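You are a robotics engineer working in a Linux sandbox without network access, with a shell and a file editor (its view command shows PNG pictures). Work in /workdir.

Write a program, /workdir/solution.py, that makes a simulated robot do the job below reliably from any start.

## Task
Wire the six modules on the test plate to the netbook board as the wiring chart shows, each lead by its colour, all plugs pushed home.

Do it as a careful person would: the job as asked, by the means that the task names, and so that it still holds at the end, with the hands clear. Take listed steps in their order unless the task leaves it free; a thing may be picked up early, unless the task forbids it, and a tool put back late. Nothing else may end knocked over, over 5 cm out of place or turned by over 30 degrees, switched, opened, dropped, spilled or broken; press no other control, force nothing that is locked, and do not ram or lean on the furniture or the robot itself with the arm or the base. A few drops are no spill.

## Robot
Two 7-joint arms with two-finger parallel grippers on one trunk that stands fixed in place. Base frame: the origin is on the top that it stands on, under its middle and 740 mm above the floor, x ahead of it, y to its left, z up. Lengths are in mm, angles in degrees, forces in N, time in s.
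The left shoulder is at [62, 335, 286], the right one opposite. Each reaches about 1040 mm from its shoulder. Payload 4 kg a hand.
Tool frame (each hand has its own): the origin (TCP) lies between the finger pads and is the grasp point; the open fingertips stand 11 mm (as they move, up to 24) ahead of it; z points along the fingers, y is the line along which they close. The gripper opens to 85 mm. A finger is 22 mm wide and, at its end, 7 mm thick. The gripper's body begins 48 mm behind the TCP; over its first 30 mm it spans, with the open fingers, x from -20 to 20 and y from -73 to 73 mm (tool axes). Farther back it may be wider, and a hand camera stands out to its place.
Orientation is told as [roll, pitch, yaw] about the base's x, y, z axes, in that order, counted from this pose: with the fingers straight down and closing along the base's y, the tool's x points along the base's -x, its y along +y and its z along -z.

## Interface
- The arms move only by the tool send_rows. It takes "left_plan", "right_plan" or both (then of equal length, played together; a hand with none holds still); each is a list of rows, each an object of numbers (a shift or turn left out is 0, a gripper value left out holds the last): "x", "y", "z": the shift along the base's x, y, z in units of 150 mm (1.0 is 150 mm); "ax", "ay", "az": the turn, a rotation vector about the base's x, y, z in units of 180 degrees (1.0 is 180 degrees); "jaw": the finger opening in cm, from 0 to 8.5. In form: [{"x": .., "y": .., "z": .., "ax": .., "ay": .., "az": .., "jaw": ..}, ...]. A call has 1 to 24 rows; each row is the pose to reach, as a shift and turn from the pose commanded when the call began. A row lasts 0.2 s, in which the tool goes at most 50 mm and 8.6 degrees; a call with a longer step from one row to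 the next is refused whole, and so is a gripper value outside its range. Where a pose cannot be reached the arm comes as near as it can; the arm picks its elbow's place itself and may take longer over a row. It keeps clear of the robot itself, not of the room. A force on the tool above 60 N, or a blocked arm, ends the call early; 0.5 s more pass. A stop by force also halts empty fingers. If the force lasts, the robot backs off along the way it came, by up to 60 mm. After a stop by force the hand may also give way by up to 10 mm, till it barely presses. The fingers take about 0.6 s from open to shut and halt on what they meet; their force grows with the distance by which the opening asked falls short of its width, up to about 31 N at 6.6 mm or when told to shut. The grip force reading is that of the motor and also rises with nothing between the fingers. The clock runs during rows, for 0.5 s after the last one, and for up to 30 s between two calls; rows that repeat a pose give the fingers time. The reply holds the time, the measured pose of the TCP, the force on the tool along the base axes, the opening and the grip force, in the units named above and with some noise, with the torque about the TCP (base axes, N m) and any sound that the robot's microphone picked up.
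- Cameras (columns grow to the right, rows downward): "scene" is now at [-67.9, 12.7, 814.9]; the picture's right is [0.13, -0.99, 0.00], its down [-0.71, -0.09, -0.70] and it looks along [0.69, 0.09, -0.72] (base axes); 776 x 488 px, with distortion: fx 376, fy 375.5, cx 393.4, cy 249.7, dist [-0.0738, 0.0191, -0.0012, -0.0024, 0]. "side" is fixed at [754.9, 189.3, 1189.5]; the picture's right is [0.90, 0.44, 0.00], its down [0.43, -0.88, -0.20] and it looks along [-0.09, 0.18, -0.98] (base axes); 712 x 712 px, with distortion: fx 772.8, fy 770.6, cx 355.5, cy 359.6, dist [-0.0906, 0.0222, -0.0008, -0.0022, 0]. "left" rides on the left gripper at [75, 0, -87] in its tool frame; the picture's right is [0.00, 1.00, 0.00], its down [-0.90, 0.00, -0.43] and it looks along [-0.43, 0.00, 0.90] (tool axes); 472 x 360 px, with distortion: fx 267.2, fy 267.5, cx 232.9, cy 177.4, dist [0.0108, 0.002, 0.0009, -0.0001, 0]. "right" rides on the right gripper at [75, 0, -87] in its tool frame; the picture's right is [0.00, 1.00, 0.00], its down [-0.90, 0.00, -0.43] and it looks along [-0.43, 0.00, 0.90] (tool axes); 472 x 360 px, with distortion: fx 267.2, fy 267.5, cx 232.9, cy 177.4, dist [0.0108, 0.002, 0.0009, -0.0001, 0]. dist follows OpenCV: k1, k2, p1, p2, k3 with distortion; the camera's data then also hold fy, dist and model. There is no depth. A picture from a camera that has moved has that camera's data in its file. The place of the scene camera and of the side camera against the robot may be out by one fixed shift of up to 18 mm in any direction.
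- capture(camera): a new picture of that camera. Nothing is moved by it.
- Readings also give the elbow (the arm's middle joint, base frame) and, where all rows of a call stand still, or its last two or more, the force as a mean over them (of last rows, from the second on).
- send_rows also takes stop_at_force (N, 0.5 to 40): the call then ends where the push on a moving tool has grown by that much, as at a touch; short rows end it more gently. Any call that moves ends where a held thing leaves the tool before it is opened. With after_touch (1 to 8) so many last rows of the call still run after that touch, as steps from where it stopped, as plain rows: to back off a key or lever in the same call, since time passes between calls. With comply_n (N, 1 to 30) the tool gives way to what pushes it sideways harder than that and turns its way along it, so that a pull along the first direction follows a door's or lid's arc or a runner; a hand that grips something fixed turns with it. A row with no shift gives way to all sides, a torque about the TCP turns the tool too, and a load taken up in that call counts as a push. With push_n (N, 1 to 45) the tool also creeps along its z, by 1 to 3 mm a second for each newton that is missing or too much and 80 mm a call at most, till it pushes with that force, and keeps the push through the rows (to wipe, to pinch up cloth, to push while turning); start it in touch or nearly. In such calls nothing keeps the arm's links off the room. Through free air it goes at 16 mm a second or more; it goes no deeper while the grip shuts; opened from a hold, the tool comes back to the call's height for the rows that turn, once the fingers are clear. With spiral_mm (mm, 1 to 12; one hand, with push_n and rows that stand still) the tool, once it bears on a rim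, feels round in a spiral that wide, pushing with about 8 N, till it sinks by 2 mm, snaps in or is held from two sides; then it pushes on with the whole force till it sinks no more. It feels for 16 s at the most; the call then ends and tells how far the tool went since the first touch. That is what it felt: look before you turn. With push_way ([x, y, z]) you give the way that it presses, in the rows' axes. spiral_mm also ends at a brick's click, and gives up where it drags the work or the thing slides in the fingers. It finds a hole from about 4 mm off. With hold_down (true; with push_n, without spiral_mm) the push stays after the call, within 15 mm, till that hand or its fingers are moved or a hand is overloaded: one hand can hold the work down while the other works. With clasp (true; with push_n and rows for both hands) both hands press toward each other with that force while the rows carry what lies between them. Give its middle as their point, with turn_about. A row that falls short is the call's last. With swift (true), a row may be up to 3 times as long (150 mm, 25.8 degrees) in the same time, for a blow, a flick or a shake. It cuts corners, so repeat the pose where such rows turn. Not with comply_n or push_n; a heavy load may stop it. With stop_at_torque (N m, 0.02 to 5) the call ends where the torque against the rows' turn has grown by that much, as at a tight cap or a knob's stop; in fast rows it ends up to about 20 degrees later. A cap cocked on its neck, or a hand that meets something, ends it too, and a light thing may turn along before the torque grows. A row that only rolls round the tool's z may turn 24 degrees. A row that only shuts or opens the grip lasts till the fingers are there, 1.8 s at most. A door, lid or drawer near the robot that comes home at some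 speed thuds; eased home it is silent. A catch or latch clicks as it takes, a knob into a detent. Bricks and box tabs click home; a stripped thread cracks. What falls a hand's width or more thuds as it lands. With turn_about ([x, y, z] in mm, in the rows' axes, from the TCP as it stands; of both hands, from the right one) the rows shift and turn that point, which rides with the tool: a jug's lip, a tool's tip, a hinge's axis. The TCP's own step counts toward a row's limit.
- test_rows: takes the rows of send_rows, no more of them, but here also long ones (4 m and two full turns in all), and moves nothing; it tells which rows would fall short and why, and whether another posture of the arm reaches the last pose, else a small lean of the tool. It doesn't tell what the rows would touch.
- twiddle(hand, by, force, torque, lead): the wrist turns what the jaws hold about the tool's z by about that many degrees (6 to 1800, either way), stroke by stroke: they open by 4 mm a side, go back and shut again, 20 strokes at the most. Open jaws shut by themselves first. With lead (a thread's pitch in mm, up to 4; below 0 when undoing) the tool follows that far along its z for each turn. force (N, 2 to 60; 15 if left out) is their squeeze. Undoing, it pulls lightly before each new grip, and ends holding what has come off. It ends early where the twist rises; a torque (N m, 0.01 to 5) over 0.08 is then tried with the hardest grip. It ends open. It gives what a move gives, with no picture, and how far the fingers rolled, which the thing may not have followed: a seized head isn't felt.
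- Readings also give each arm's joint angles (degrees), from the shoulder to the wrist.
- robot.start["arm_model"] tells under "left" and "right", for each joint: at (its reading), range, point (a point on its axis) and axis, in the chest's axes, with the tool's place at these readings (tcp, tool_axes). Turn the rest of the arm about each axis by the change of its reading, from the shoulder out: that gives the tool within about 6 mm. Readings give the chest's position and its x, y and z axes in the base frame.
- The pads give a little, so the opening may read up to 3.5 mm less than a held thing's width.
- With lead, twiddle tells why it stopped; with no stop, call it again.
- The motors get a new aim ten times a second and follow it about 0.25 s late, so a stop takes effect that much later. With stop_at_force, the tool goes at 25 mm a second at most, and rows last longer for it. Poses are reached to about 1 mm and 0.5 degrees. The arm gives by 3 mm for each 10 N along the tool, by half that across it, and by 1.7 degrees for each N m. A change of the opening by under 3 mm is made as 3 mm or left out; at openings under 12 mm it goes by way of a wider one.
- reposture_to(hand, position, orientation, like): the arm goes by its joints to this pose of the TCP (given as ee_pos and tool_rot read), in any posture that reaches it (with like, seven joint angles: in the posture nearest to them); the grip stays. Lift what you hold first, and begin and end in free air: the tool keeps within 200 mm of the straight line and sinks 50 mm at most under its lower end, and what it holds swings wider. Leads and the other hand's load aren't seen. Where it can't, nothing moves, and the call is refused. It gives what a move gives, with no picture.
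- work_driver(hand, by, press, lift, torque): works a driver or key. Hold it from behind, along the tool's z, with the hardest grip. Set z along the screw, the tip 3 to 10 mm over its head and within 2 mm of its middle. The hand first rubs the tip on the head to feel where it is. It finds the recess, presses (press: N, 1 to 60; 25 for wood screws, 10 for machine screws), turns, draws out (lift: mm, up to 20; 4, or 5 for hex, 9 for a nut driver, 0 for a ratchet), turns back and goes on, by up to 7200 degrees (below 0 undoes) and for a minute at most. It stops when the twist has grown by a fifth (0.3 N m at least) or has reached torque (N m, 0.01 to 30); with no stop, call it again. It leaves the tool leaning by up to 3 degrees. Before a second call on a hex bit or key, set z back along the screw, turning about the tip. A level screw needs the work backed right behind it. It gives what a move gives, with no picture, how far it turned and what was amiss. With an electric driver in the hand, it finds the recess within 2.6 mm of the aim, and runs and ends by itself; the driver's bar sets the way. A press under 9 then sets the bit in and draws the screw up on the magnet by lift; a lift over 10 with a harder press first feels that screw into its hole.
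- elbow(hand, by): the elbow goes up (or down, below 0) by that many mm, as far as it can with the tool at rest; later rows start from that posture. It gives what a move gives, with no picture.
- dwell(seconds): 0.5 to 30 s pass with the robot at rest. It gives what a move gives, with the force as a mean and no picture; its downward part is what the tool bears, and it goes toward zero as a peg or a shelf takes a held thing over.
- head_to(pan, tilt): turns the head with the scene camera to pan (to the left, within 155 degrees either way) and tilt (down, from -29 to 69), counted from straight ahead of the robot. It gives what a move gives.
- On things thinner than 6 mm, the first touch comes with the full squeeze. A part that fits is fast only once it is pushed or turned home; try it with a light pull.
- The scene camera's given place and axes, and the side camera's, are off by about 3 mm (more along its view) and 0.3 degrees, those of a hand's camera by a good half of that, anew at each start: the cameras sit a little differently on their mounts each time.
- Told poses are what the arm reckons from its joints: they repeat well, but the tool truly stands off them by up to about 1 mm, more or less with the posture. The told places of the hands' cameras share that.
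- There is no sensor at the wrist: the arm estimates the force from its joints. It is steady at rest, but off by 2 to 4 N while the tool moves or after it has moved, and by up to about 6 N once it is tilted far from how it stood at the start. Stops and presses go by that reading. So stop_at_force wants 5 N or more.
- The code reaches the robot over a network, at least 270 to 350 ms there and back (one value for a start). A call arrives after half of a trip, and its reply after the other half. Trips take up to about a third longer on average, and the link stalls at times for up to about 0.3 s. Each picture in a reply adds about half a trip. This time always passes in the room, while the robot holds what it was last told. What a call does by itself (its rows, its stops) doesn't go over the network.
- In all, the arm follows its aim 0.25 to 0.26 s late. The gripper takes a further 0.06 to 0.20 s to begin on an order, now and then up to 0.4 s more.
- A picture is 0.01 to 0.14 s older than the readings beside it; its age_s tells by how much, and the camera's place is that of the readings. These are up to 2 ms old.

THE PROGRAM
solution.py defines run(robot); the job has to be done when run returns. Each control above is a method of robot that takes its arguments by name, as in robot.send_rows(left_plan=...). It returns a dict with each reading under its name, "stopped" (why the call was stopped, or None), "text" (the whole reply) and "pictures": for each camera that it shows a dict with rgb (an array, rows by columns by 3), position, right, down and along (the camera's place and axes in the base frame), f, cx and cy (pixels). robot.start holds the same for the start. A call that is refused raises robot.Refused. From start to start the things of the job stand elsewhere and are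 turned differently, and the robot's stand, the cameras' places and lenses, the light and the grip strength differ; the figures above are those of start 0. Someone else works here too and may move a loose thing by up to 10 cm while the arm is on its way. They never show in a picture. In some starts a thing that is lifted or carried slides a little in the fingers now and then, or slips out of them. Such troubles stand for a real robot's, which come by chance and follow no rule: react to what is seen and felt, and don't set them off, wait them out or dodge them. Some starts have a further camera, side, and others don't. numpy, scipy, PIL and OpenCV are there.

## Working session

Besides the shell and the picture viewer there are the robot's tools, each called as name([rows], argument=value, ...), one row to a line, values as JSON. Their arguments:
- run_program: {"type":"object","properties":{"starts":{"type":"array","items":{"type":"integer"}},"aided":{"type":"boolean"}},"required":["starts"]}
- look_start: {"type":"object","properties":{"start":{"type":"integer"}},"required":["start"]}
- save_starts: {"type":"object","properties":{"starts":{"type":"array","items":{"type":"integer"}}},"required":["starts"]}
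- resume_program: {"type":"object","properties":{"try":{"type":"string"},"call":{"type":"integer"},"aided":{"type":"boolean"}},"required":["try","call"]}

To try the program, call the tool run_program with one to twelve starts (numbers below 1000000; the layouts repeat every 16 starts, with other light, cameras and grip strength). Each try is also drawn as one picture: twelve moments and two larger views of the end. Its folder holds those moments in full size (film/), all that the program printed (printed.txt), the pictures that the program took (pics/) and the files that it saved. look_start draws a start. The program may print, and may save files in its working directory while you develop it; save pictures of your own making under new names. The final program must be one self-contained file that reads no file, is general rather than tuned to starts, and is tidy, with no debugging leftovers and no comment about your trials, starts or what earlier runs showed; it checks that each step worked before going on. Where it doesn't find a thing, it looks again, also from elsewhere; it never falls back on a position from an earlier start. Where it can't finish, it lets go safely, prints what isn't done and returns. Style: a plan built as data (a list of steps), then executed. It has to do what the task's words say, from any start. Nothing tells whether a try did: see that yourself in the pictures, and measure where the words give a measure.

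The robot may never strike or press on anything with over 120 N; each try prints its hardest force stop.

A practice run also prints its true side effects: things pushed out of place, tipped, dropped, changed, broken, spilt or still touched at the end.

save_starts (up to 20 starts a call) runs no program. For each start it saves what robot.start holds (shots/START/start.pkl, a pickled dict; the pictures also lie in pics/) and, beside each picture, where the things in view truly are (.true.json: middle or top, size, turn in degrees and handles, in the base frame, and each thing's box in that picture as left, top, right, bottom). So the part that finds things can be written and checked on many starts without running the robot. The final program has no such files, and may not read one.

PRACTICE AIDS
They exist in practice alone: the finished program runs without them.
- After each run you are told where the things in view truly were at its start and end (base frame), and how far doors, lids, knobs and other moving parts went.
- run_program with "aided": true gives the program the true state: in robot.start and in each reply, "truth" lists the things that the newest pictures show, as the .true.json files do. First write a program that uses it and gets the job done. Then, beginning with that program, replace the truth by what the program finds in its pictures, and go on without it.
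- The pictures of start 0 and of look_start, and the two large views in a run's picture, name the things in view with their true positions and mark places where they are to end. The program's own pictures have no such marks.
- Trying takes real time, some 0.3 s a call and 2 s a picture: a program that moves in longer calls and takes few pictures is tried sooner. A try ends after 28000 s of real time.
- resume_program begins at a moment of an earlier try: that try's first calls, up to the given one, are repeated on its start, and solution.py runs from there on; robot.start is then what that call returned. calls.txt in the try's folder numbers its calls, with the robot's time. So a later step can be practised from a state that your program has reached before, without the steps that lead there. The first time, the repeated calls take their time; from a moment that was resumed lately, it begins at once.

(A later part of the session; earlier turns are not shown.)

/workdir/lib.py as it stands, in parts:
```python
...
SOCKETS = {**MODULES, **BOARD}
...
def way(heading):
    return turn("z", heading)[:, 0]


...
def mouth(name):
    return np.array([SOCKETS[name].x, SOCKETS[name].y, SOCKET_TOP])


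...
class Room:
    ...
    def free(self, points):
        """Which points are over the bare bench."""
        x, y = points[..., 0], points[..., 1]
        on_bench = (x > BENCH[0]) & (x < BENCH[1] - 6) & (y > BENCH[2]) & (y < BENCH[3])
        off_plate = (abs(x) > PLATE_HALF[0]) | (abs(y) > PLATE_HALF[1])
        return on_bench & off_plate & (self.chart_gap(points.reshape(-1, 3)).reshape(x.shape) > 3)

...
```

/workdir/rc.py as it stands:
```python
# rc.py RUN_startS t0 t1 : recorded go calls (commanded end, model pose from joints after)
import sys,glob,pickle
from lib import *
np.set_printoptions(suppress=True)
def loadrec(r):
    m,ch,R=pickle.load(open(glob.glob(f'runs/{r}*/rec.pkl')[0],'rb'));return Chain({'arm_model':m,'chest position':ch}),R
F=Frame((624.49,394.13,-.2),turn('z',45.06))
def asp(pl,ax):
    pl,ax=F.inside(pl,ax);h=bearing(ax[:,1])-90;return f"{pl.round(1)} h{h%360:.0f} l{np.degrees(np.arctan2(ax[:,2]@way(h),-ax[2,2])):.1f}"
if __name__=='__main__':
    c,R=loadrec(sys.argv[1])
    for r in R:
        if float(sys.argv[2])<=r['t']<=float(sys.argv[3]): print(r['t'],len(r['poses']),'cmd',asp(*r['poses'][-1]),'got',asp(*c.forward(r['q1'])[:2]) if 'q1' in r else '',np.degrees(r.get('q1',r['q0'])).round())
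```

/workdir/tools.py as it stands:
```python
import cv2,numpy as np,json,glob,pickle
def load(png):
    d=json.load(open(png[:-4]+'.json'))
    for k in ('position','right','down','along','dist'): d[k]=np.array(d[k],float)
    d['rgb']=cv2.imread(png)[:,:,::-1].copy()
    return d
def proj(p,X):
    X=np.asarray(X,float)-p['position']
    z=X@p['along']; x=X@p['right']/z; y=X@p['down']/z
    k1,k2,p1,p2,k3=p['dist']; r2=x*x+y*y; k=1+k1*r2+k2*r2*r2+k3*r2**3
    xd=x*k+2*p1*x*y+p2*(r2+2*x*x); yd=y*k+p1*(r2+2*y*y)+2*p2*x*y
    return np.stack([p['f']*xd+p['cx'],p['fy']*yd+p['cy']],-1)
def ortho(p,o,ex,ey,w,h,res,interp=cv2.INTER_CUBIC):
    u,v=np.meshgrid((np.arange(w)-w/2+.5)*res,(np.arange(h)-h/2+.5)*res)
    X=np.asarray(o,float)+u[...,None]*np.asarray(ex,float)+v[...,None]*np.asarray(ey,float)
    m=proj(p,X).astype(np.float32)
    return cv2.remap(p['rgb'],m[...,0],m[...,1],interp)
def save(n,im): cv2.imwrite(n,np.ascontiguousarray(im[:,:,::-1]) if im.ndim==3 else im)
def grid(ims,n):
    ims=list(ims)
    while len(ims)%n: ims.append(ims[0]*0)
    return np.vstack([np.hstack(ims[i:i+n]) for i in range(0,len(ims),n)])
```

run_program(starts=[11,27,43,59,2,18,34,50,12,28,44,60], aided=true)

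```text
start 11: the program ran to its end; ended at 247 s after 122 calls; force stops 0; side effects: none; picture: runs/044_start11/film.png
truly, at the start (base frame, mm): white lead middle [821.0, 557.0, 2.0]; white plug middle [913.0, 463.0, 5.0], turned 45.0 degrees; white plug middle [729.0, 651.0, 5.0], turned 45.0 degrees; green lead middle [388.0, 273.0, 2.0]; green plug middle [463.0, 162.0, 6.0], turned 34.0 degrees; green plug middle [312.0, 384.0, 6.0], turned 34.0 degrees; blue lead middle [766.0, 550.0, 2.0]; blue plug middle [859.0, 457.0, 5.0], turned 45.0 degrees; blue plug middle [673.0, 642.0, 5.0], turned 45.0 degrees; yellow lead middle [454.0, 289.0, 2.0]; yellow plug middle [546.0, 195.0, 6.0], turned 45.0 degrees; yellow plug middle [361.0, 382.0, 6.0], turned 44.0 degrees; orange lead middle [460.0, 209.0, 2.0]; orange plug middle [543.0, 106.0, 5.0], turned 39.0 degrees; orange plug middle [377.0, 310.0, 5.0], turned 39.0 degrees; red lead middle [827.0, 600.0, 2.0]
truly, at the end (base frame, mm): white lead middle [821.0, 557.0, 2.0]; white plug middle [913.0, 463.0, 5.0], turned 45.0 degrees; white plug middle [729.0, 651.0, 5.0], turned 45.0 degrees; green lead middle [617.0, 326.0, 59.0]; green plug middle [643.0, 331.0, 37.0], turned 15.0 degrees; green plug middle [554.0, 323.0, 36.0], turned 1.0 degrees; blue lead middle [766.0, 550.0, 2.0]; blue plug middle [859.0, 457.0, 5.0], turned 45.0 degrees; blue plug middle [673.0, 642.0, 5.0], turned 45.0 degrees; yellow lead middle [454.0, 289.0, 2.0]; yellow plug middle [546.0, 195.0, 6.0], turned 45.0 degrees; yellow plug middle [361.0, 382.0, 6.0], turned 44.0 degrees; orange lead middle [454.0, 214.0, 2.0]; orange plug middle [538.0, 114.0, 5.0], turned 40.0 degrees; orange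 plug middle [372.0, 317.0, 5.0], turned 37.0 degrees; red lead middle [827.0, 600.0, 2.0]
END 8

start 27: the program ran to its end; ended at 272 s after 135 calls; force stops 0; side effects: none; picture: runs/044_start27/film.png
truly, at the start (base frame, mm): white lead middle [821.0, 557.0, 2.0]; white plug middle [913.0, 463.0, 5.0], turned 45.0 degrees; white plug middle [729.0, 651.0, 5.0], turned 45.0 degrees; green lead middle [388.0, 273.0, 2.0]; green plug middle [463.0, 162.0, 6.0], turned 34.0 degrees; green plug middle [312.0, 384.0, 6.0], turned 34.0 degrees; blue lead middle [766.0, 550.0, 2.0]; blue plug middle [859.0, 457.0, 5.0], turned 45.0 degrees; blue plug middle [673.0, 642.0, 5.0], turned 45.0 degrees; yellow lead middle [454.0, 289.0, 2.0]; yellow plug middle [546.0, 195.0, 6.0], turned 45.0 degrees; yellow plug middle [361.0, 382.0, 6.0], turned 44.0 degrees; orange lead middle [460.0, 209.0, 2.0]; orange plug middle [543.0, 106.0, 5.0], turned 39.0 degrees; orange plug middle [377.0, 310.0, 5.0], turned 39.0 degrees; red lead middle [827.0, 600.0, 2.0]
truly, at the end (base frame, mm): white lead middle [821.0, 557.0, 2.0]; white plug middle [913.0, 463.0, 5.0], turned 45.0 degrees; white plug middle [729.0, 651.0, 5.0], turned 45.0 degrees; green lead middle [597.0, 302.0, 61.0]; green plug middle [643.0, 330.0, 36.0], turned -135.0 degrees; green plug middle [554.0, 323.0, 36.0], turned 1.0 degrees; blue lead middle [766.0, 550.0, 2.0]; blue plug middle [859.0, 457.0, 5.0], turned 45.0 degrees; blue plug middle [673.0, 642.0, 5.0], turned 45.0 degrees; yellow lead middle [454.0, 289.0, 2.0]; yellow plug middle [546.0, 195.0, 6.0], turned 45.0 degrees; yellow plug middle [361.0, 382.0, 6.0], turned 44.0 degrees; orange lead middle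 [454.0, 216.0, 2.0]; orange plug middle [536.0, 113.0, 5.0], turned 37.0 degrees; orange plug middle [371.0, 317.0, 5.0], turned 38.0 degrees; red lead middle [827.0, 600.0, 2.0]
END 8

start 43: the program ran to its end; ended at 291 s after 150 calls; force stops 0; side effects: none; picture: runs/044_start43/film.png
truly, at the start (base frame, mm): white lead middle [821.0, 557.0, 2.0]; white plug middle [913.0, 463.0, 5.0], turned 45.0 degrees; white plug middle [729.0, 651.0, 5.0], turned 45.0 degrees; green lead middle [388.0, 273.0, 2.0]; green plug middle [463.0, 162.0, 6.0], turned 34.0 degrees; green plug middle [312.0, 384.0, 6.0], turned 34.0 degrees; blue lead middle [766.0, 550.0, 2.0]; blue plug middle [859.0, 457.0, 5.0], turned 45.0 degrees; blue plug middle [673.0, 642.0, 5.0], turned 45.0 degrees; yellow lead middle [454.0, 289.0, 2.0]; yellow plug middle [546.0, 195.0, 6.0], turned 45.0 degrees; yellow plug middle [361.0, 382.0, 6.0], turned 44.0 degrees; orange lead middle [460.0, 209.0, 2.0]; orange plug middle [543.0, 106.0, 5.0], turned 39.0 degrees; orange plug middle [377.0, 310.0, 5.0], turned 39.0 degrees; red lead middle [827.0, 600.0, 2.0]
truly, at the end (base frame, mm): white lead middle [821.0, 557.0, 2.0]; white plug middle [913.0, 463.0, 5.0], turned 45.0 degrees; white plug middle [729.0, 651.0, 5.0], turned 45.0 degrees; green lead middle [607.0, 337.0, 57.0]; green plug middle [643.0, 330.0, 35.0], turned 15.0 degrees; green plug middle [554.0, 323.0, 35.0], turned 1.0 degrees; blue lead middle [766.0, 550.0, 2.0]; blue plug middle [859.0, 457.0, 5.0], turned 45.0 degrees; blue plug middle [673.0, 642.0, 5.0], turned 45.0 degrees; yellow lead middle [454.0, 289.0, 2.0]; yellow plug middle [546.0, 195.0, 6.0], turned 45.0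 degrees; yellow plug middle [361.0, 382.0, 6.0], turned 44.0 degrees; orange lead middle [461.0, 209.0, 2.0]; orange plug middle [543.0, 107.0, 5.0], turned 38.0 degrees; orange plug middle [377.0, 310.0, 5.0], turned 39.0 degrees; red lead middle [827.0, 600.0, 2.0]
END 8 177:the plug is not in the fingers

start 59: the program ran to its end; ended at 258 s after 127 calls; force stops 0; side effects: none; picture: runs/044_start59/film.png
truly, at the start (base frame, mm): white lead middle [821.0, 557.0, 2.0]; white plug middle [913.0, 463.0, 5.0], turned 45.0 degrees; white plug middle [729.0, 651.0, 5.0], turned 45.0 degrees; green lead middle [388.0, 273.0, 2.0]; green plug middle [463.0, 162.0, 6.0], turned 34.0 degrees; green plug middle [312.0, 384.0, 6.0], turned 34.0 degrees; blue lead middle [766.0, 550.0, 2.0]; blue plug middle [859.0, 457.0, 5.0], turned 45.0 degrees; blue plug middle [673.0, 642.0, 5.0], turned 45.0 degrees; yellow lead middle [454.0, 289.0, 2.0]; yellow plug middle [546.0, 195.0, 6.0], turned 45.0 degrees; yellow plug middle [361.0, 382.0, 6.0], turned 44.0 degrees; orange lead middle [460.0, 209.0, 2.0]; orange plug middle [543.0, 106.0, 5.0], turned 39.0 degrees; orange plug middle [377.0, 310.0, 5.0], turned 39.0 degrees; red lead middle [827.0, 600.0, 2.0]
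truly, at the end (base frame, mm): white lead middle [821.0, 557.0, 2.0]; white plug middle [913.0, 463.0, 5.0], turned 45.0 degrees; white plug middle [729.0, 651.0, 5.0], turned 45.0 degrees; green lead middle [604.0, 342.0, 65.0]; green plug middle [643.0, 330.0, 36.0], turned 15.0 degrees; green plug middle [554.0, 323.0, 35.0], turned 1.0 degrees; blue lead middle [766.0, 550.0, 2.0]; blue plug middle [859.0, 457.0, 5.0], turned 45.0 degrees; blue plug middle [673.0, 642.0, 5.0], turned 45.0 degrees; yellow lead middle [454.0, 289.0, 2.0]; yellow plug middle [546.0, 195.0, 6.0], turned 45.0 degrees; yellow plug middle [361.0, 382.0, 6.0], turned 44.0 degrees; orange lead middle [454.0, 214.0, 2.0]; orange plug middle [538.0, 113.0, 5.0], turned 40.0 degrees; orange plug middle [372.0, 316.0, 5.0], turned 37.0 degrees; red lead middle [827.0, 600.0, 2.0]
END 8

start 2: the program ran to its end; ended at 274 s after 148 calls; force stops 0; side effects: none; picture: runs/044_start2/film.png
truly, at the start (base frame, mm): white lead middle [817.0, 571.0, 2.0]; white plug middle [917.0, 486.0, 5.0], turned 50.0 degrees; white plug middle [716.0, 656.0, 5.0], turned 50.0 degrees; green lead middle [330.0, 245.0, 2.0]; green plug middle [423.0, 148.0, 6.0], turned 44.0 degrees; green plug middle [237.0, 341.0, 6.0], turned 43.0 degrees; blue lead middle [732.0, 568.0, 2.0]; blue plug middle [843.0, 497.0, 5.0], turned 58.0 degrees; blue plug middle [621.0, 638.0, 5.0], turned 58.0 degrees; yellow lead middle [395.0, 295.0, 2.0]; yellow plug middle [505.0, 222.0, 6.0], turned 57.0 degrees; yellow plug middle [284.0, 367.0, 6.0], turned 57.0 degrees; orange lead middle [406.0, 225.0, 2.0]; orange plug middle [514.0, 151.0, 5.0], turned 57.0 degrees; orange plug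 middle [303.0, 307.0, 5.0], turned 48.0 degrees; red lead middle [840.0, 633.0, 2.0]
truly, at the end (base frame, mm): white lead middle [817.0, 571.0, 2.0]; white plug middle [917.0, 486.0, 5.0], turned 50.0 degrees; white plug middle [716.0, 656.0, 5.0], turned 50.0 degrees; green lead middle [618.0, 326.0, 59.0]; green plug middle [643.0, 330.0, 36.0], turned 16.0 degrees; green plug middle [554.0, 323.0, 35.0], turned 1.0 degrees; blue lead middle [732.0, 568.0, 2.0]; blue plug middle [843.0, 497.0, 5.0], turned 58.0 degrees; blue plug middle [621.0, 638.0, 5.0], turned 58.0 degrees; yellow lead middle [395.0, 295.0, 2.0]; yellow plug middle [505.0, 222.0, 6.0], turned 57.0 degrees; yellow plug middle [284.0, 367.0, 6.0], turned 57.0 degrees; orange lead middle [406.0, 225.0, 2.0]; orange plug middle [514.0, 151.0, 5.0], turned 57.0 degrees; orange plug middle [303.0, 307.0, 5.0], turned 48.0 degrees; red lead middle [840.0, 633.0, 2.0]
END 8

start 18: the program ran to its end; ended at 251 s after 123 calls; force stops 0; side effects: none; picture: runs/044_start18/film.png
truly, at the start (base frame, mm): white lead middle [817.0, 571.0, 2.0]; white plug middle [917.0, 486.0, 5.0], turned 50.0 degrees; white plug middle [716.0, 656.0, 5.0], turned 50.0 degrees; green lead middle [330.0, 245.0, 2.0]; green plug middle [423.0, 148.0, 6.0], turned 44.0 degrees; green plug middle [237.0, 341.0, 6.0], turned 43.0 degrees; blue lead middle [732.0, 568.0, 2.0]; blue plug middle [843.0, 497.0, 5.0], turned 58.0 degrees; blue plug middle [621.0, 638.0, 5.0], turned 58.0 degrees; yellow lead middle [395.0, 295.0, 2.0]; yellow plug middle [505.0, 222.0, 6.0], turned 57.0 degrees; yellow plug middle [284.0, 367.0, 6.0], turned 57.0 degrees; orange lead middle [406.0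, 225.0, 2.0]; orange plug middle [514.0, 151.0, 5.0], turned 57.0 degrees; orange plug middle [303.0, 307.0, 5.0], turned 48.0 degrees; red lead middle [840.0, 633.0, 2.0]
truly, at the end (base frame, mm): white lead middle [817.0, 571.0, 2.0]; white plug middle [917.0, 486.0, 5.0], turned 50.0 degrees; white plug middle [716.0, 656.0, 5.0], turned 50.0 degrees; green lead middle [598.0, 301.0, 60.0]; green plug middle [643.0, 330.0, 35.0], turned -136.0 degrees; green plug middle [554.0, 323.0, 36.0], turned 1.0 degrees; blue lead middle [732.0, 568.0, 2.0]; blue plug middle [843.0, 497.0, 5.0], turned 58.0 degrees; blue plug middle [621.0, 638.0, 5.0], turned 58.0 degrees; yellow lead middle [395.0, 295.0, 2.0]; yellow plug middle [505.0, 222.0, 6.0], turned 57.0 degrees; yellow plug middle [284.0, 367.0, 6.0], turned 57.0 degrees; orange lead middle [404.0, 231.0, 2.0]; orange plug middle [516.0, 162.0, 5.0], turned 59.0 degrees; orange plug middle [300.0, 310.0, 5.0], turned 48.0 degrees; red lead middle [840.0, 633.0, 2.0]
END 8

start 34: the program ran to its end; ended at 249 s after 124 calls; force stops 0; side effects: none; picture: runs/044_start34/film.png
truly, at the start (base frame, mm): white lead middle [817.0, 571.0, 2.0]; white plug middle [917.0, 486.0, 5.0], turned 50.0 degrees; white plug middle [716.0, 656.0, 5.0], turned 50.0 degrees; green lead middle [330.0, 245.0, 2.0]; green plug middle [423.0, 148.0, 6.0], turned 44.0 degrees; green plug middle [237.0, 341.0, 6.0], turned 43.0 degrees; blue lead middle [732.0, 568.0, 2.0]; blue plug middle [843.0, 497.0, 5.0], turned 58.0 degrees; blue plug middle [621.0, 638.0, 5.0], turned 58.0 degrees; yellow lead middle [395.0, 295.0, 2.0]; yellow plug middle [505.0, 222.0, 6.0], turned 57.0 degrees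; yellow plug middle [284.0, 367.0, 6.0], turned 57.0 degrees; orange lead middle [406.0, 225.0, 2.0]; orange plug middle [514.0, 151.0, 5.0], turned 57.0 degrees; orange plug middle [303.0, 307.0, 5.0], turned 48.0 degrees; red lead middle [840.0, 633.0, 2.0]
truly, at the end (base frame, mm): white lead middle [817.0, 571.0, 2.0]; white plug middle [917.0, 486.0, 5.0], turned 50.0 degrees; white plug middle [716.0, 656.0, 5.0], turned 50.0 degrees; green lead middle [608.0, 338.0, 57.0]; green plug middle [643.0, 330.0, 35.0], turned 16.0 degrees; green plug middle [554.0, 323.0, 35.0], turned 1.0 degrees; blue lead middle [732.0, 568.0, 2.0]; blue plug middle [843.0, 497.0, 5.0], turned 58.0 degrees; blue plug middle [621.0, 638.0, 5.0], turned 58.0 degrees; yellow lead middle [395.0, 295.0, 2.0]; yellow plug middle [505.0, 222.0, 6.0], turned 57.0 degrees; yellow plug middle [284.0, 367.0, 6.0], turned 57.0 degrees; orange lead middle [407.0, 226.0, 2.0]; orange plug middle [515.0, 151.0, 5.0], turned 54.0 degrees; orange plug middle [303.0, 307.0, 5.0], turned 48.0 degrees; red lead middle [840.0, 633.0, 2.0]
END 8

start 50: the program ran to its end; ended at 298 s after 156 calls; force stops 0; side effects: none; picture: runs/044_start50/film.png
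truly, at the start (base frame, mm): white lead middle [817.0, 571.0, 2.0]; white plug middle [917.0, 486.0, 5.0], turned 50.0 degrees; white plug middle [716.0, 656.0, 5.0], turned 50.0 degrees; green lead middle [330.0, 245.0, 2.0]; green plug middle [423.0, 148.0, 6.0], turned 44.0 degrees; green plug middle [237.0, 341.0, 6.0], turned 43.0 degrees; blue lead middle [732.0, 568.0, 2.0]; blue plug middle [843.0, 497.0, 5.0], turned 58.0 degrees; blue plug middle [621.0, 638.0, 5.0], turned 58.0 degrees; yellow lead middle [395.0, 295.0, 2.0]; yellow plug middle [505.0, 222.0, 6.0], turned 57.0 degrees; yellow plug middle [284.0, 367.0, 6.0], turned 57.0 degrees; orange lead middle [406.0, 225.0, 2.0]; orange plug middle [514.0, 151.0, 5.0], turned 57.0 degrees; orange plug middle [303.0, 307.0, 5.0], turned 48.0 degrees; red lead middle [840.0, 633.0, 2.0]
truly, at the end (base frame, mm): white lead middle [817.0, 571.0, 2.0]; white plug middle [917.0, 486.0, 5.0], turned 50.0 degrees; white plug middle [716.0, 656.0, 5.0], turned 50.0 degrees; green lead middle [604.0, 340.0, 63.0]; green plug middle [643.0, 330.0, 35.0], turned 15.0 degrees; green plug middle [554.0, 323.0, 35.0], turned 0.0 degrees; blue lead middle [732.0, 568.0, 2.0]; blue plug middle [843.0, 497.0, 5.0], turned 58.0 degrees; blue plug middle [621.0, 638.0, 5.0], turned 58.0 degrees; yellow lead middle [395.0, 295.0, 2.0]; yellow plug middle [505.0, 222.0, 6.0], turned 57.0 degrees; yellow plug middle [284.0, 367.0, 6.0], turned 57.0 degrees; orange lead middle [406.0, 225.0, 2.0]; orange plug middle [514.0, 150.0, 5.0], turned 57.0 degrees; orange plug middle [303.0, 307.0, 5.0], turned 48.0 degrees; red lead middle [840.0, 633.0, 2.0]
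END 8

start 12: the program ran to its end; ended at 248 s after 129 calls; force stops 0; side effects: none; picture: runs/044_start12/film.png
truly, at the start (base frame, mm): white lead middle [815.0, 584.0, 2.0]; white plug middle [915.0, 497.0, 5.0], turned 49.0 degrees; white plug middle [716.0, 670.0, 5.0], turned 49.0 degrees; green lead middle [382.0, 192.0, 2.0]; green plug middle [489.0, 111.0, 6.0], turned 53.0 degrees; green plug middle [275.0, 272.0, 6.0], turned 53.0 degrees; blue lead middle [770.0, 552.0, 2.0]; blue plug middle [856.0, 453.0, 5.0], turned 41.0 degrees; blue plug middle [684.0, 652.0, 5.0], turned 41.0 degrees; yellow lead middle [390.0, 312.0, 2.0]; yellow plug middle [499.0, 237.0, 6.0], turned 55.0 degrees; yellow plug middle [282.0, 387.0, 6.0], turned 55.0 degrees; orange lead middle [492.0, 218.0, 2.0]; orange plug middle [609.0, 158.0, 5.0], turned 63.0 degrees; orange plug middle [375.0, 277.0, 5.0], turned 63.0 degrees; red lead middle [863.0, 627.0, 2.0]
truly, at the end (base frame, mm): white lead middle [815.0, 584.0, 2.0]; white plug middle [915.0, 497.0, 5.0], turned 49.0 degrees; white plug middle [716.0, 670.0, 5.0], turned 49.0 degrees; green lead middle [617.0, 326.0, 59.0]; green plug middle [643.0, 331.0, 37.0], turned 15.0 degrees; green plug middle [554.0, 323.0, 36.0], turned 0.0 degrees; blue lead middle [770.0, 552.0, 2.0]; blue plug middle [856.0, 453.0, 5.0], turned 41.0 degrees; blue plug middle [684.0, 652.0, 5.0], turned 41.0 degrees; yellow lead middle [390.0, 312.0, 2.0]; yellow plug middle [499.0, 237.0, 6.0], turned 55.0 degrees; yellow plug middle [282.0, 387.0, 6.0], turned 55.0 degrees; orange lead middle [492.0, 218.0, 2.0]; orange plug middle [609.0, 158.0, 5.0], turned 63.0 degrees; orange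 plug middle [375.0, 277.0, 5.0], turned 63.0 degrees; red lead middle [863.0, 627.0, 2.0]
END 8

start 28: the program ran to its end; ended at 232 s after 116 calls; force stops 0; side effects: none; picture: runs/044_start28/film.png
truly, at the start (base frame, mm): white lead middle [815.0, 584.0, 2.0]; white plug middle [915.0, 497.0, 5.0], turned 49.0 degrees; white plug middle [716.0, 670.0, 5.0], turned 49.0 degrees; green lead middle [382.0, 192.0, 2.0]; green plug middle [489.0, 111.0, 6.0], turned 53.0 degrees; green plug middle [275.0, 272.0, 6.0], turned 53.0 degrees; blue lead middle [770.0, 552.0, 2.0]; blue plug middle [856.0, 453.0, 5.0], turned 41.0 degrees; blue plug middle [684.0, 652.0, 5.0], turned 41.0 degrees; yellow lead middle [390.0, 312.0, 2.0]; yellow plug middle [499.0, 237.0, 6.0], turned 55.0 degrees; yellow plug middle [282.0, 387.0, 6.0], turned 55.0 degrees; orange lead middle [492.0, 218.0, 2.0]; orange plug middle [609.0, 158.0, 5.0], turned 63.0 degrees; orange plug middle [375.0, 277.0, 5.0], turned 63.0 degrees; red lead middle [863.0, 627.0, 2.0]
truly, at the end (base frame, mm): white lead middle [815.0, 584.0, 2.0]; white plug middle [915.0, 497.0, 5.0], turned 49.0 degrees; white plug middle [716.0, 670.0, 5.0], turned 49.0 degrees; green lead middle [598.0, 301.0, 61.0]; green plug middle [643.0, 330.0, 36.0], turned -135.0 degrees; green plug middle [554.0, 323.0, 35.0], turned 1.0 degrees; blue lead middle [770.0, 552.0, 2.0]; blue plug middle [856.0, 453.0, 5.0], turned 41.0 degrees; blue plug middle [684.0, 652.0, 5.0], turned 41.0 degrees; yellow lead middle [390.0, 312.0, 2.0]; yellow plug middle [499.0, 237.0, 6.0], turned 55.0 degrees; yellow plug middle [282.0, 387.0, 6.0], turned 55.0 degrees; orange lead middle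 [492.0, 218.0, 2.0]; orange plug middle [609.0, 158.0, 5.0], turned 63.0 degrees; orange plug middle [375.0, 277.0, 5.0], turned 63.0 degrees; red lead middle [863.0, 627.0, 2.0]
END 8

start 44: the program ran to its end; ended at 235 s after 118 calls; force stops 0; side effects: none; picture: runs/044_start44/film.png
truly, at the start (base frame, mm): white lead middle [815.0, 584.0, 2.0]; white plug middle [915.0, 497.0, 5.0], turned 49.0 degrees; white plug middle [716.0, 670.0, 5.0], turned 49.0 degrees; green lead middle [382.0, 192.0, 2.0]; green plug middle [489.0, 111.0, 6.0], turned 53.0 degrees; green plug middle [275.0, 272.0, 6.0], turned 53.0 degrees; blue lead middle [770.0, 552.0, 2.0]; blue plug middle [856.0, 453.0, 5.0], turned 41.0 degrees; blue plug middle [684.0, 652.0, 5.0], turned 41.0 degrees; yellow lead middle [390.0, 312.0, 2.0]; yellow plug middle [499.0, 237.0, 6.0], turned 55.0 degrees; yellow plug middle [282.0, 387.0, 6.0], turned 55.0 degrees; orange lead middle [492.0, 218.0, 2.0]; orange plug middle [609.0, 158.0, 5.0], turned 63.0 degrees; orange plug middle [375.0, 277.0, 5.0], turned 63.0 degrees; red lead middle [863.0, 627.0, 2.0]
truly, at the end (base frame, mm): white lead middle [815.0, 584.0, 2.0]; white plug middle [915.0, 497.0, 5.0], turned 49.0 degrees; white plug middle [716.0, 670.0, 5.0], turned 49.0 degrees; green lead middle [606.0, 340.0, 59.0]; green plug middle [643.0, 330.0, 35.0], turned 15.0 degrees; green plug middle [554.0, 323.0, 35.0], turned 0.0 degrees; blue lead middle [770.0, 552.0, 2.0]; blue plug middle [856.0, 453.0, 5.0], turned 41.0 degrees; blue plug middle [684.0, 652.0, 5.0], turned 41.0 degrees; yellow lead middle [390.0, 312.0, 2.0]; yellow plug middle [499.0, 237.0, 6.0], turned 55.0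 degrees; yellow plug middle [282.0, 387.0, 6.0], turned 55.0 degrees; orange lead middle [492.0, 218.0, 2.0]; orange plug middle [609.0, 158.0, 5.0], turned 63.0 degrees; orange plug middle [375.0, 277.0, 5.0], turned 63.0 degrees; red lead middle [863.0, 627.0, 2.0]
END 8

start 60: the program ran to its end; ended at 264 s after 131 calls; force stops 0; side effects: none; picture: runs/044_start60/film.png
truly, at the start (base frame, mm): white lead middle [815.0, 584.0, 2.0]; white plug middle [915.0, 497.0, 5.0], turned 49.0 degrees; white plug middle [716.0, 670.0, 5.0], turned 49.0 degrees; green lead middle [382.0, 192.0, 2.0]; green plug middle [489.0, 111.0, 6.0], turned 53.0 degrees; green plug middle [275.0, 272.0, 6.0], turned 53.0 degrees; blue lead middle [770.0, 552.0, 2.0]; blue plug middle [856.0, 453.0, 5.0], turned 41.0 degrees; blue plug middle [684.0, 652.0, 5.0], turned 41.0 degrees; yellow lead middle [390.0, 312.0, 2.0]; yellow plug middle [499.0, 237.0, 6.0], turned 55.0 degrees; yellow plug middle [282.0, 387.0, 6.0], turned 55.0 degrees; orange lead middle [492.0, 218.0, 2.0]; orange plug middle [609.0, 158.0, 5.0], turned 63.0 degrees; orange plug middle [375.0, 277.0, 5.0], turned 63.0 degrees; red lead middle [863.0, 627.0, 2.0]
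truly, at the end (base frame, mm): white lead middle [815.0, 584.0, 2.0]; white plug middle [915.0, 497.0, 5.0], turned 49.0 degrees; white plug middle [716.0, 670.0, 5.0], turned 49.0 degrees; green lead middle [604.0, 342.0, 62.0]; green plug middle [643.0, 330.0, 35.0], turned 15.0 degrees; green plug middle [554.0, 323.0, 35.0], turned 1.0 degrees; blue lead middle [770.0, 552.0, 2.0]; blue plug middle [856.0, 453.0, 5.0], turned 41.0 degrees; blue plug middle [684.0, 652.0, 5.0], turned 41.0 degrees; yellow lead middle [390.0, 312.0, 2.0]; yellow plug middle [499.0, 237.0, 6.0], turned 55.0 degrees; yellow plug middle [282.0, 387.0, 6.0], turned 55.0 degrees; orange lead middle [492.0, 218.0, 2.0]; orange plug middle [609.0, 158.0, 5.0], turned 63.0 degrees; orange plug middle [375.0, 277.0, 5.0], turned 63.0 degrees; red lead middle [863.0, 627.0, 2.0]
END 8
```

```bash
cd /workdir && python3 - <<'EOF'
import cv2,glob,numpy as np
from tools import grid
ims=[]
for s in (11,27,43,59,34,50):
    fs=sorted(glob.glob(f'runs/044_start{s}/pics/*_left.png'),key=lambda f:int(f.split('/')[-1].split('_')[0]))[-2:]
    for f in fs:
        im=cv2.imread(f)[20:260,110:370].copy();cv2.putText(im,str(s),(4,16),0,.6,(255,0,255),2);ims.append(cv2.resize(im,None,fx=1.2,fy=1.2))
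cv2.imwrite('v/a.png',grid(ims,4))
EOF
grep -h -E "VIA|TROUBLE|grip at" runs/044_start43/log.txt runs/044_start59/log.txt
```

```text
   grip at [-229.  206.    6.] h 259 slant 32 jaw 25 t 86.7
   grip at [-245.  -72.   12.] h 22 slant 38 jaw 25 t 168.2
TROUBLE 177.1 check_hold < close_on < grasp < h < second_end < wire [-238.  -69.   34.] 22 -33 gap 0.0
   grip at [-276.  -76.    6.] h 12 slant 50 jaw 25 t 214.2
VIA [-173.  -33.  140.] 12 -20 108
VIA [-110.  -74.  145.] 60 -5 120
VIA [-67. -67. 142.] 60 50 154
VIA [-32. -58. 127.] 60 50 149
   grip at [-229.  206.    6.] h 259 slant 32 jaw 25 t 97.0
   grip at [-264.  -81.    6.] h 7 slant 44 jaw 25 t 178.5
VIA [-171.  -38.  140.] 7 -20 112
VIA [-111.  -99.  145.] 60 -5 137
VIA [-54. -89. 142.] 60 44 167
VIA [-32. -58. 152.] 60 44 170
```

View /workdir/v/a.png

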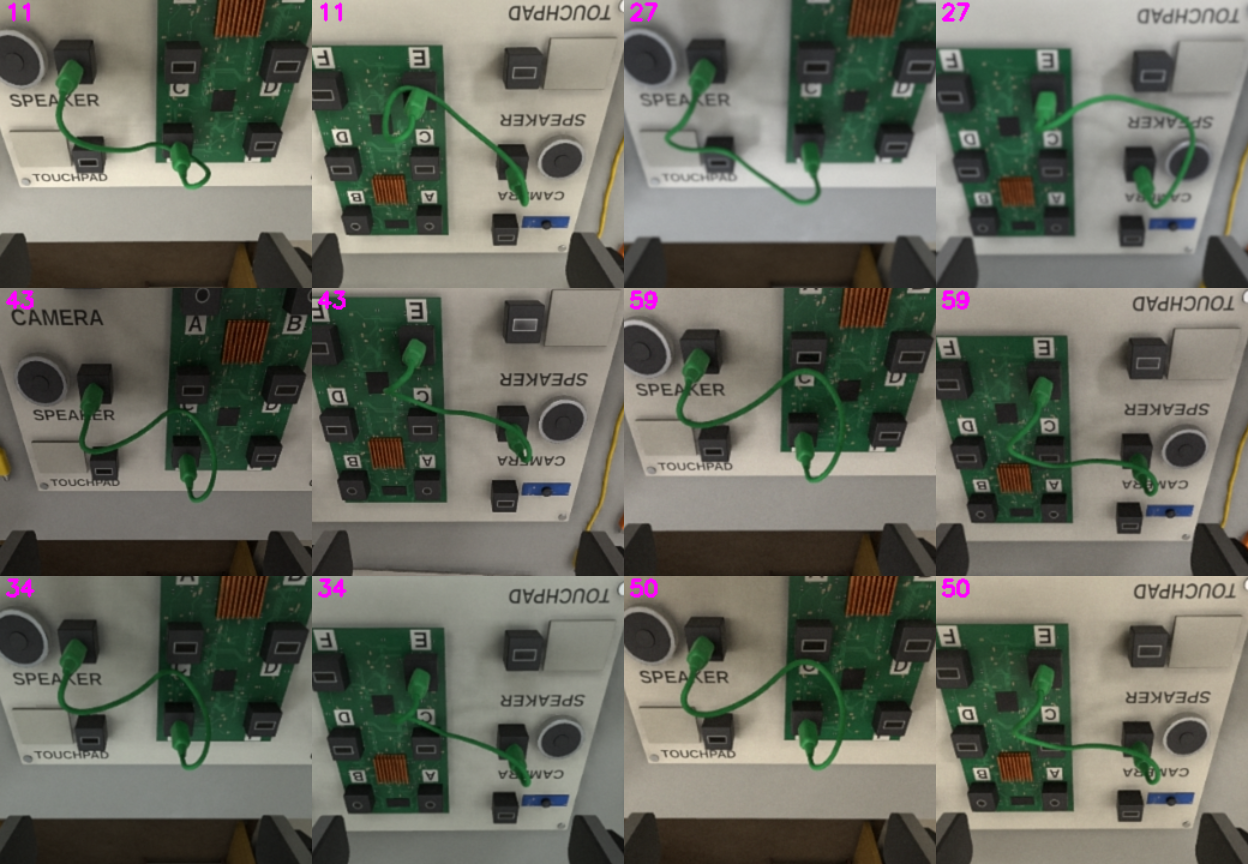

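```bash
cd /workdir
grep -n -B22 -A8 "force" runs/042_start546/log.txt | cut -c1-230 | head -70
```

```text
19-== wire the blue lead 266.0
20-   fit 2 blue [225.9 -76.9   5.6] [-77.1   1.2   1.7] 0.047
21-   fit 2 blue [225.6 -75.9   6.6] [-77.9  -0.8  84.9] 0.375
22-   grip at [226. -77.   4.] h 113 slant 32 jaw 35 t 287.8
23-   carry to [ 31. 117. 221.] 90
24-   insert Entry(socket='C', heading=90) t 335.0 gap 16.8
25-   push 1.6 [-1.  0. 17.] [-31.8  -0.2] False False
26-   push 1.2 [-1.  0. 15.] [-29.7  -1.4] False False
27-   push 1.3 [-1.  1. 15.] [-32.1  -0.1] False False
28-   push 1.4 [-2.  1. 19.] [-29.8  -1.4] False False
29-   push 10.0 [-0.  1. 14.] [-31.5   2.1] True True
30-t=395.7 [-33.1 -58.1 106.3] h90 l38 e[0. 0. 0.] f[-2.  2. -2.] g26.8 q567[ -2 118  44] sw21  left hand out of reach, approached as far as the arm can: row 5 (row 5: joint 6 at its end (1 is at the shoulder); short by 8.0 mm and
31-Trying to wire the blue lead: the arm fell short
32-TROUBLE 397.0 halt < go < go < go < withdraw < insert [-33. -58. 106.] 90 38 gap 26.8
33-t=399.2 [-33.1 -58.7 112.5] h90 l37 e[0. 0. 0.] f[-1.  1. -2.] g26.8 q567[ -1 117  44] sw22  left hand out of reach, approached as far as the arm can: row 1 (row 1: joint 6 at its end (1 is at the shoulder); short by 8.0 mm and
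34-   fit 2 blue [ 36.6 178.4   5.3] [56.2  0.9 -3.5] 0.031
35-   fit 2 blue [ 36.2 177.8   5.5] [ 57.3 -10.8  86.6] 0.356
36-   grip at [ 37. 178.   4.] h 236 slant 38 jaw 31 t 417.6
37-   insert Entry(socket='TOUCHPAD', heading=270) t 445.5 gap 16.8
38-   push 0.9 [-1.  2. 14.] [-100.2  -71.5] False False
39-   push 1.2 [-1.  1. 14.] [-100.6  -71.8] False False
40-   push 1.5 [-1. -1. 14.] [-99.5 -75. ] False False
41:t=499.0 [-104.1  -28.7   34.4] h270 l36 e[0. 0. 0.] f[-0. -1.  2.] g16.8 q567[-98  54 -36] sw24 stopped in row 2 (left hand): the force on the tool passed its limit at 60 N (the readings are from after the stop); the commanded 
42-t=502.2 [-99.5 -52.7 108. ] h270 l38 e[ 0.5 -0.9 -0.6] f[-0. -1. -2.] g16.8 q567[-88  53 -49] sw22  stops so far: 1, the hardest at 60 N
43-t=503.6 [-99.2 -51.9 125.9] h270 l38 e[ 0.8 -0.1 -0.1] f[-0. -0. -3.] g16.8 q567[-85  53 -53] sw21  stops so far: 1, the hardest at 60 N
44-t=509.0 [  2.2  95.4 135.2] h236 l-31 e[ 0.2 -0.3 -0.1] f[-0. -0.  1.] g16.8 q567[-16  58 -82] sw45  stops so far: 1, the hardest at 60 N
45-t=514.2 [ 19.5 141.6  74.7] h236 l-52 e[0.4 0.2 0.1] f[ 1. -1. -1.] g16.8 q567[  18   52 -117] sw35  stops so far: 1, the hardest at 60 N
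46-t=516.3 [ 27.3 165.2  27.6] h236 l-52 e[-0.3  0.3 -0. ] f[0. 0. 0.] g16.8 q567[  17   45 -119] sw37  stops so far: 1, the hardest at 60 N
47-t=518.5 [ 27.1 165.2  27.7] h236 l-52 e[-0.4  0.3  0.1] f[0. 0. 0.] g26.8 q567[  17   45 -119] sw37  stops so far: 1, the hardest at 60 N
48-t=520.4 [ 27.2 164.5  77.4] h236 l-52 e[-0.4 -0.5 -0.2] f[-2.  1. -2.] g26.8 q567[  20   48 -117] sw35  stops so far: 1, the hardest at 60 N
49-Trying to wire the blue lead: the plug does not go home
```

```bash
cd /workdir && python3 - <<'EOF'
import glob,re,numpy as np
# statistics of searches: on which line the hole was found; depth at the snap
import collections
C=collections.Counter();D=collections.defaultdict(list)
for f in sorted(glob.glob('runs/04[12]_*/log.txt')+glob.glob('runs/038_*/log.txt')+glob.glob('runs/035_*/log.txt')):
    L=open(f).read().split('\n');cur=None;out=[]
    for l in L:
        m=re.match(r"\s+insert Entry\(socket='(\w+)', heading=(\d+)",l)
        if m: cur=[m[1],int(m[2]),[]];out.append(cur)
        m=re.match(r"\s+push (\S+) \[(.*?)\] \[(.*?)\] (\w+) (\w+)",l)
        if m and cur: cur[2].append((float(m[1]),np.array(m[3].split(),float),m[4]=='True',m[5]=='True'))
    from lib import SOCKETS,mouth,way
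    for s,h,P in out:
        k=SOCKETS[s].kind;n=next((i for i,p in enumerate(P) if p[2]),None);sn=any(p[3] for p in P)
        C[(k,n,sn,len(P)-(n or 0)-1 if n is not None else -1)]+=1
        if sn:
            p=P[-1];d=p[1]-mouth(s)[:2];D[k].append((p[0],d@way(h)[:2],d@way(h+90)[:2]))
for k in sorted(C,key=str): print(k,C[k])
for k,v in D.items(): print(k,np.percentile(v,[0,2,50,98,100],axis=0).round(1).T.tolist())
EOF
```

```text
('barrel', 0, True, 0) 144
('flat', 0, True, 0) 200
('flat', 1, True, 0) 5
('flat', 2, True, 0) 9
('flat', 3, False, 2) 1
('flat', 3, True, 0) 1
('flat', 4, True, 0) 3
('flat', 5, False, 0) 1
('flat', 5, True, 0) 1
('flat', 5, True, 1) 1
('flat', 7, False, 0) 2
('flat', None, False, -1) 1
('jack', 0, False, 2) 1
('jack', 0, True, 0) 62
('jack', 0, True, 1) 1
('jack', 1, True, 0) 3
('jack', 1, True, 1) 1
('jack', 2, True, 0) 4
flat [[2.4, 3.2, 8.8, 10.6, 11.7], [-1.1, -0.6, 0.4, 2.3, 4.1], [-0.9, -0.7, 0.1, 1.1, 1.3]]
jack [[11.2, 11.6, 13.4, 15.3, 15.9], [-0.7, -0.4, 0.9, 2.5, 2.6], [-1.2, -0.9, -0.0, 1.0, 1.3]]
barrel [[-0.8, 6.6, 9.7, 11.4, 12.2], [-0.8, -0.5, 0.4, 1.4, 1.6], [-0.8, -0.6, 0.1, 0.9, 1.4]]
```

```bash
cd /workdir && python3 rc.py 042_start546 462 500 | cut -c1-120; grep -h -A9 "insert" runs/04[12]*/log.txt runs/038*/log.txt runs/035*/log.txt | awk '/insert/{if(n>2)print s; s=$2 $3; n=0} /push/{n++; s=s" | "$2" "$(NF-3)$(NF-2)" "substr($(NF-1),1,1) substr($NF,1,1)}' | cut -c1-260
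```

```text
462.6 2 cmd [-100.9  -49.8   61.1] h270 l37.9 got [-100.4  -50.3   67. ] h270 l38.5 [ 10.  46.  34. 116. -96.  55. -40.]
463.8 2 cmd [-101.8  -49.2   58.6] h270 l37.9 got [-100.2  -50.    66.2] h270 l38.7 [ 10.  46.  34. 116. -96.  55. -40.]
465.0 4 cmd [-99.9 -51.4  62.1] h270 l40.7 got [-99.8 -50.3  65.7] h270 l40.9 [  8.  47.  33. 117. -99.  57. -36.]
466.7 17 cmd [-99.9 -51.4  62.1] h270 l40.7 got [-99.5 -51.4  65.6] h270 l40.9 [  8.  47.  33. 117. -99.  56. -36.]
470.9 2 cmd [-99.6 -51.3  59.6] h270 l40.7 got [-99.3 -51.3  64.7] h270 l41.0 [  8.  47.  33. 117. -99.  57. -36.]
472.2 2 cmd [-100.7  -50.3   57.1] h270 l40.7 got [-98.4 -51.3  65.3] h270 l41.5 [   7.   47.   33.  117. -100.   57.  -
473.4 6 cmd [-99.9 -51.1  63.7] h270 l35.1 got [-100.   -53.    66.5] h270 l35.8 [ 12.  45.  34. 114. -93.  52. -45.]
475.4 17 cmd [-99.9 -51.1  63.7] h270 l35.1 got [-101.1  -49.9   66.2] h270 l35.3 [ 12.  45.  34. 114. -92.  52. -46.]
479.7 2 cmd [-100.8  -49.1   61.2] h270 l35.1 got [-100.4  -49.1   65.8] h270 l35.5 [ 11.  45.  34. 115. -92.  52. -45.]
480.9 2 cmd [-101.1  -47.8   58.7] h270 l35.1 got [-100.6  -46.7   59.9] h270 l35.1 [ 11.  46.  34. 115. -93.  52. -44.]
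482.2 2 cmd [-101.   -44.8   56.2] h270 l35.1 got [-100.   -45.8   59.9] h270 l35.6 [ 11.  46.  34. 115. -94.  52. -43.]
483.5 2 cmd [-101.1  -43.5   53.7] h270 l35.1 got [-100.2  -45.3   59. ] h270 l36.0 [ 10.  46.  34. 115. -94.  52. -43.]
484.7 2 cmd [-101.8  -42.5   51.2] h270 l35.1 got [-100.6  -45.5   59.2] h270 l36.2 [ 10.  46.  34. 115. -94.  52. -42.]
486.0 2 cmd [-102.1  -41.2   48.7] h270 l35.1 got [-100.8  -45.4   59. ] h270 l36.7 [ 10.  46.  34. 116. -95.  53. -41.]
487.2 2 cmd [-102.1  -40.8   46.2] h270 l35.1 got [-100.3  -45.    59.2] h270 l36.9 [ 10.  46.  34. 116. -96.  53. -40.]
488.6 2 cmd [-102.4  -39.9   43.7] h270 l35.1 got [-101.2  -44.6   58.4] h270 l37.0 [ 10.  46.  33. 116. -96.  53. -40.]
489.8 2 cmd [-103.   -38.3   41.2] h270 l35.1 got [-101.   -42.7   56. ] h270 l37.1 [  9.  47.  33. 117. -96.  53. -39.]
491.0 2 cmd [-103.1  -37.3   38.7] h270 l35.1 got [-100.2  -39.9   53.4] h270 l37.0 [  9.  47.  33. 117. -97.  53. -38.]
492.2 2 cmd [-103.2  -35.6   36.2] h270 l35.1 got [-100.5  -37.9   50.9] h270 l37.0 [  9.  47.  33. 117. -97.  53. -38.]
493.5 2 cmd [-104.2  -33.1   33.7] h270 l35.1 got [-101.2  -38.5   50.9] h270 l37.5 [  9.  47.  33. 117. -98.  54. -37.]
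494.8 2 cmd [-105.1  -33.2   31.2] h270 l35.1 got [-100.3  -37.6   50.1] h270 l37.5 [  8.  47.  33. 117. -98.  54. -36.]
496.0 2 cmd [-105.9  -32.    28.7] h270 l35.1 got [-100.7  -35.2   46.8] h270 l37.5 [  8.  48.  33. 118. -98.  54. -36.]
497.2 2 cmd [-107.   -30.8   26.2] h270 l35.1 got [-103.7  -28.2   34. ] h270 l35.6 [  9.  49.  34. 118. -98.  54. -36.]
499.0 12 cmd [-99.8 -51.3 108.1] h270 l37.9 got [-98.8 -51.7 107.5] h270 l37.8 [ 11.  40.  35. 114. -88.  53. -49.]
Entry(socket='D',heading=270) | -0.1 [31.7-0.2] FF | -0.1 [32.8-1.4] FF | 8.5 [32.4-2.5] TT
Entry(socket='SPEAKER',heading=225) | -1.2 [-99.2-0.3] FF | -1.1 [-100.0.8] FF | 12.6 -2.] TT
Entry(socket='F',heading=270) | 1.7 32.2-58.1] FF | 1.8 32.3-58.1] FF | 1.9 32.3-58.2] FF | 2.2 32.2-58.2] FF | 2.7 32.5-59.1] FF | 7.5 32.2-58.9] TT
Entry(socket='CAMERA',heading=180) | -0.7 [-99.871.7] FF | -1.0 [-99.673.3] FF | -1.3 [-100.770.2] FF | -0.8 [-97.573.2] FF | 7.1 [-104.171.5] TT
Entry(socket='F',heading=270) | -0.1 -58.] FF | -0.1 32.2-58.4] FF | 8.8 32.2-60.4] TT
Entry(socket='CAMERA',heading=90) | 0.4 [-100.271.8] FF | 0.1 [-98.171.7] FF | 0.1 [-101.72.8] FF | 0.6 [-97.469.5] FF | 9.3 [-99.675.2] TT
Entry(socket='DRIVE',heading=270) | 0.5 [100.2-0.5] FF | 0.5 [100.-0.5] FF | 0.6 [101.7-2.2] FF | 1.0 [99.7-0.2] FF | 1.0 [101.6-4.1] FF | 2.7 [99.72.3] FF | 1.7 [103.8-5.2] FF | 13.5 [100.74.1] TF
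Entry(socket='F',heading=0) | -0.2 32.1-58.6] FF | -0.5 32.1-59.6] FF | 8.4 34.-58.3] TT
Entry(socket='CAMERA',heading=180) | 2.2 [-99.471.3] FF | 2.2 [-99.273.7] FF | 10.9 [-101.771.4] TT
Entry(socket='C',heading=90) | -1.7 [-32.3-0.3] FF | -1.7 [-30.5-1.3] FF | 7.1 [-31.81.1] TT
Entry(socket='SPEAKER',heading=225) | 0.6 [-99.6-0.1] FF | 5.3 [-98.21.6] TF | 13.3 [-100.9-1.3] TT
Entry(socket='E',heading=60) | 13.5 [-31.8-57.5] TF | 18.2 [-32.6-58.6] TF | 13.4 -58.] TF
Entry(socket='TOUCHPAD',heading=270) | -3.0 [-98.9-71.8] FF | -2.9 [-99.5-72.3] FF | 5.4 [-100.6-73.1] TT
Entry(socket='F',heading=270) | 0.3 31.8-58.3] FF | 0.3 32.-58.4] FF | 9.6 32.2-60.1] TT
Entry(socket='CAMERA',heading=90) | -2.1 72.] FF | -1.9 71.] FF | -2.0 [-101.273.5] FF | -1.7 [-99.569.7] FF | -1.3 [-101.176.3] FF | -0.4 [-98.568.2] FF | 0.1 [-101.578.7] FF | 15.0 [-99.368.3] TF
Entry(socket='C',heading=90) | 1.6 [-31.8-0.2] FF | 1.2 [-29.7-1.4] FF | 1.3 [-32.1-0.1] FF | 1.4 [-29.8-1.4] FF | 10.0 [-31.52.1] TT
Entry(socket='TOUCHPAD',heading=270) | 0.9 [-100.2-71.5] FF | 1.2 [-100.6-71.8] FF | 1.5 -75.] FF
Entry(socket='D',heading=270) | -0.9 [32.30.4] FF | -0.8 -0.] FF | 8.4 [31.6-1.8] TT
Entry(socket='CAMERA',heading=180) | 1.0 [-100.271.7] FF | 0.9 [-99.272.8] FF | 9.5 71.] TT
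Entry(socket='D',heading=270) | -4.4 [32.30.5] FF | -4.0 [31.2-0.7] FF | -4.1 [33.8-3.1] FF | -3.7 [31.20.5] FF | -3.4 [34.8-5.3] FF | 10.2 [33.5-0.1] TF
Entry(socket='SPEAKER',heading=225) | -0.0 [-100.1-0.1] FF | 0.0 [-100.50.9] FF | 13.8 [-101.8-1.9] TT
Entry(socket='E',heading=60) | -1.2 [-31.8-58.6] FF | -1.1 [-30.2-59.9] FF | 12.7 [-30.8-55.8] TT
Entry(socket='CAMERA',heading=270) | 1.3 [-99.771.7] FF | 3.6 [-100.172.3] FF | 3.7 [-100.371.9] FF | 9.9 [-100.71.9] TT
Entry(socket='E',heading=60) | -0.2 [-31.9-58.6] FF | -0.3 [-30.2-60.4] FF | 12.8 [-31.-55.8] TT
```

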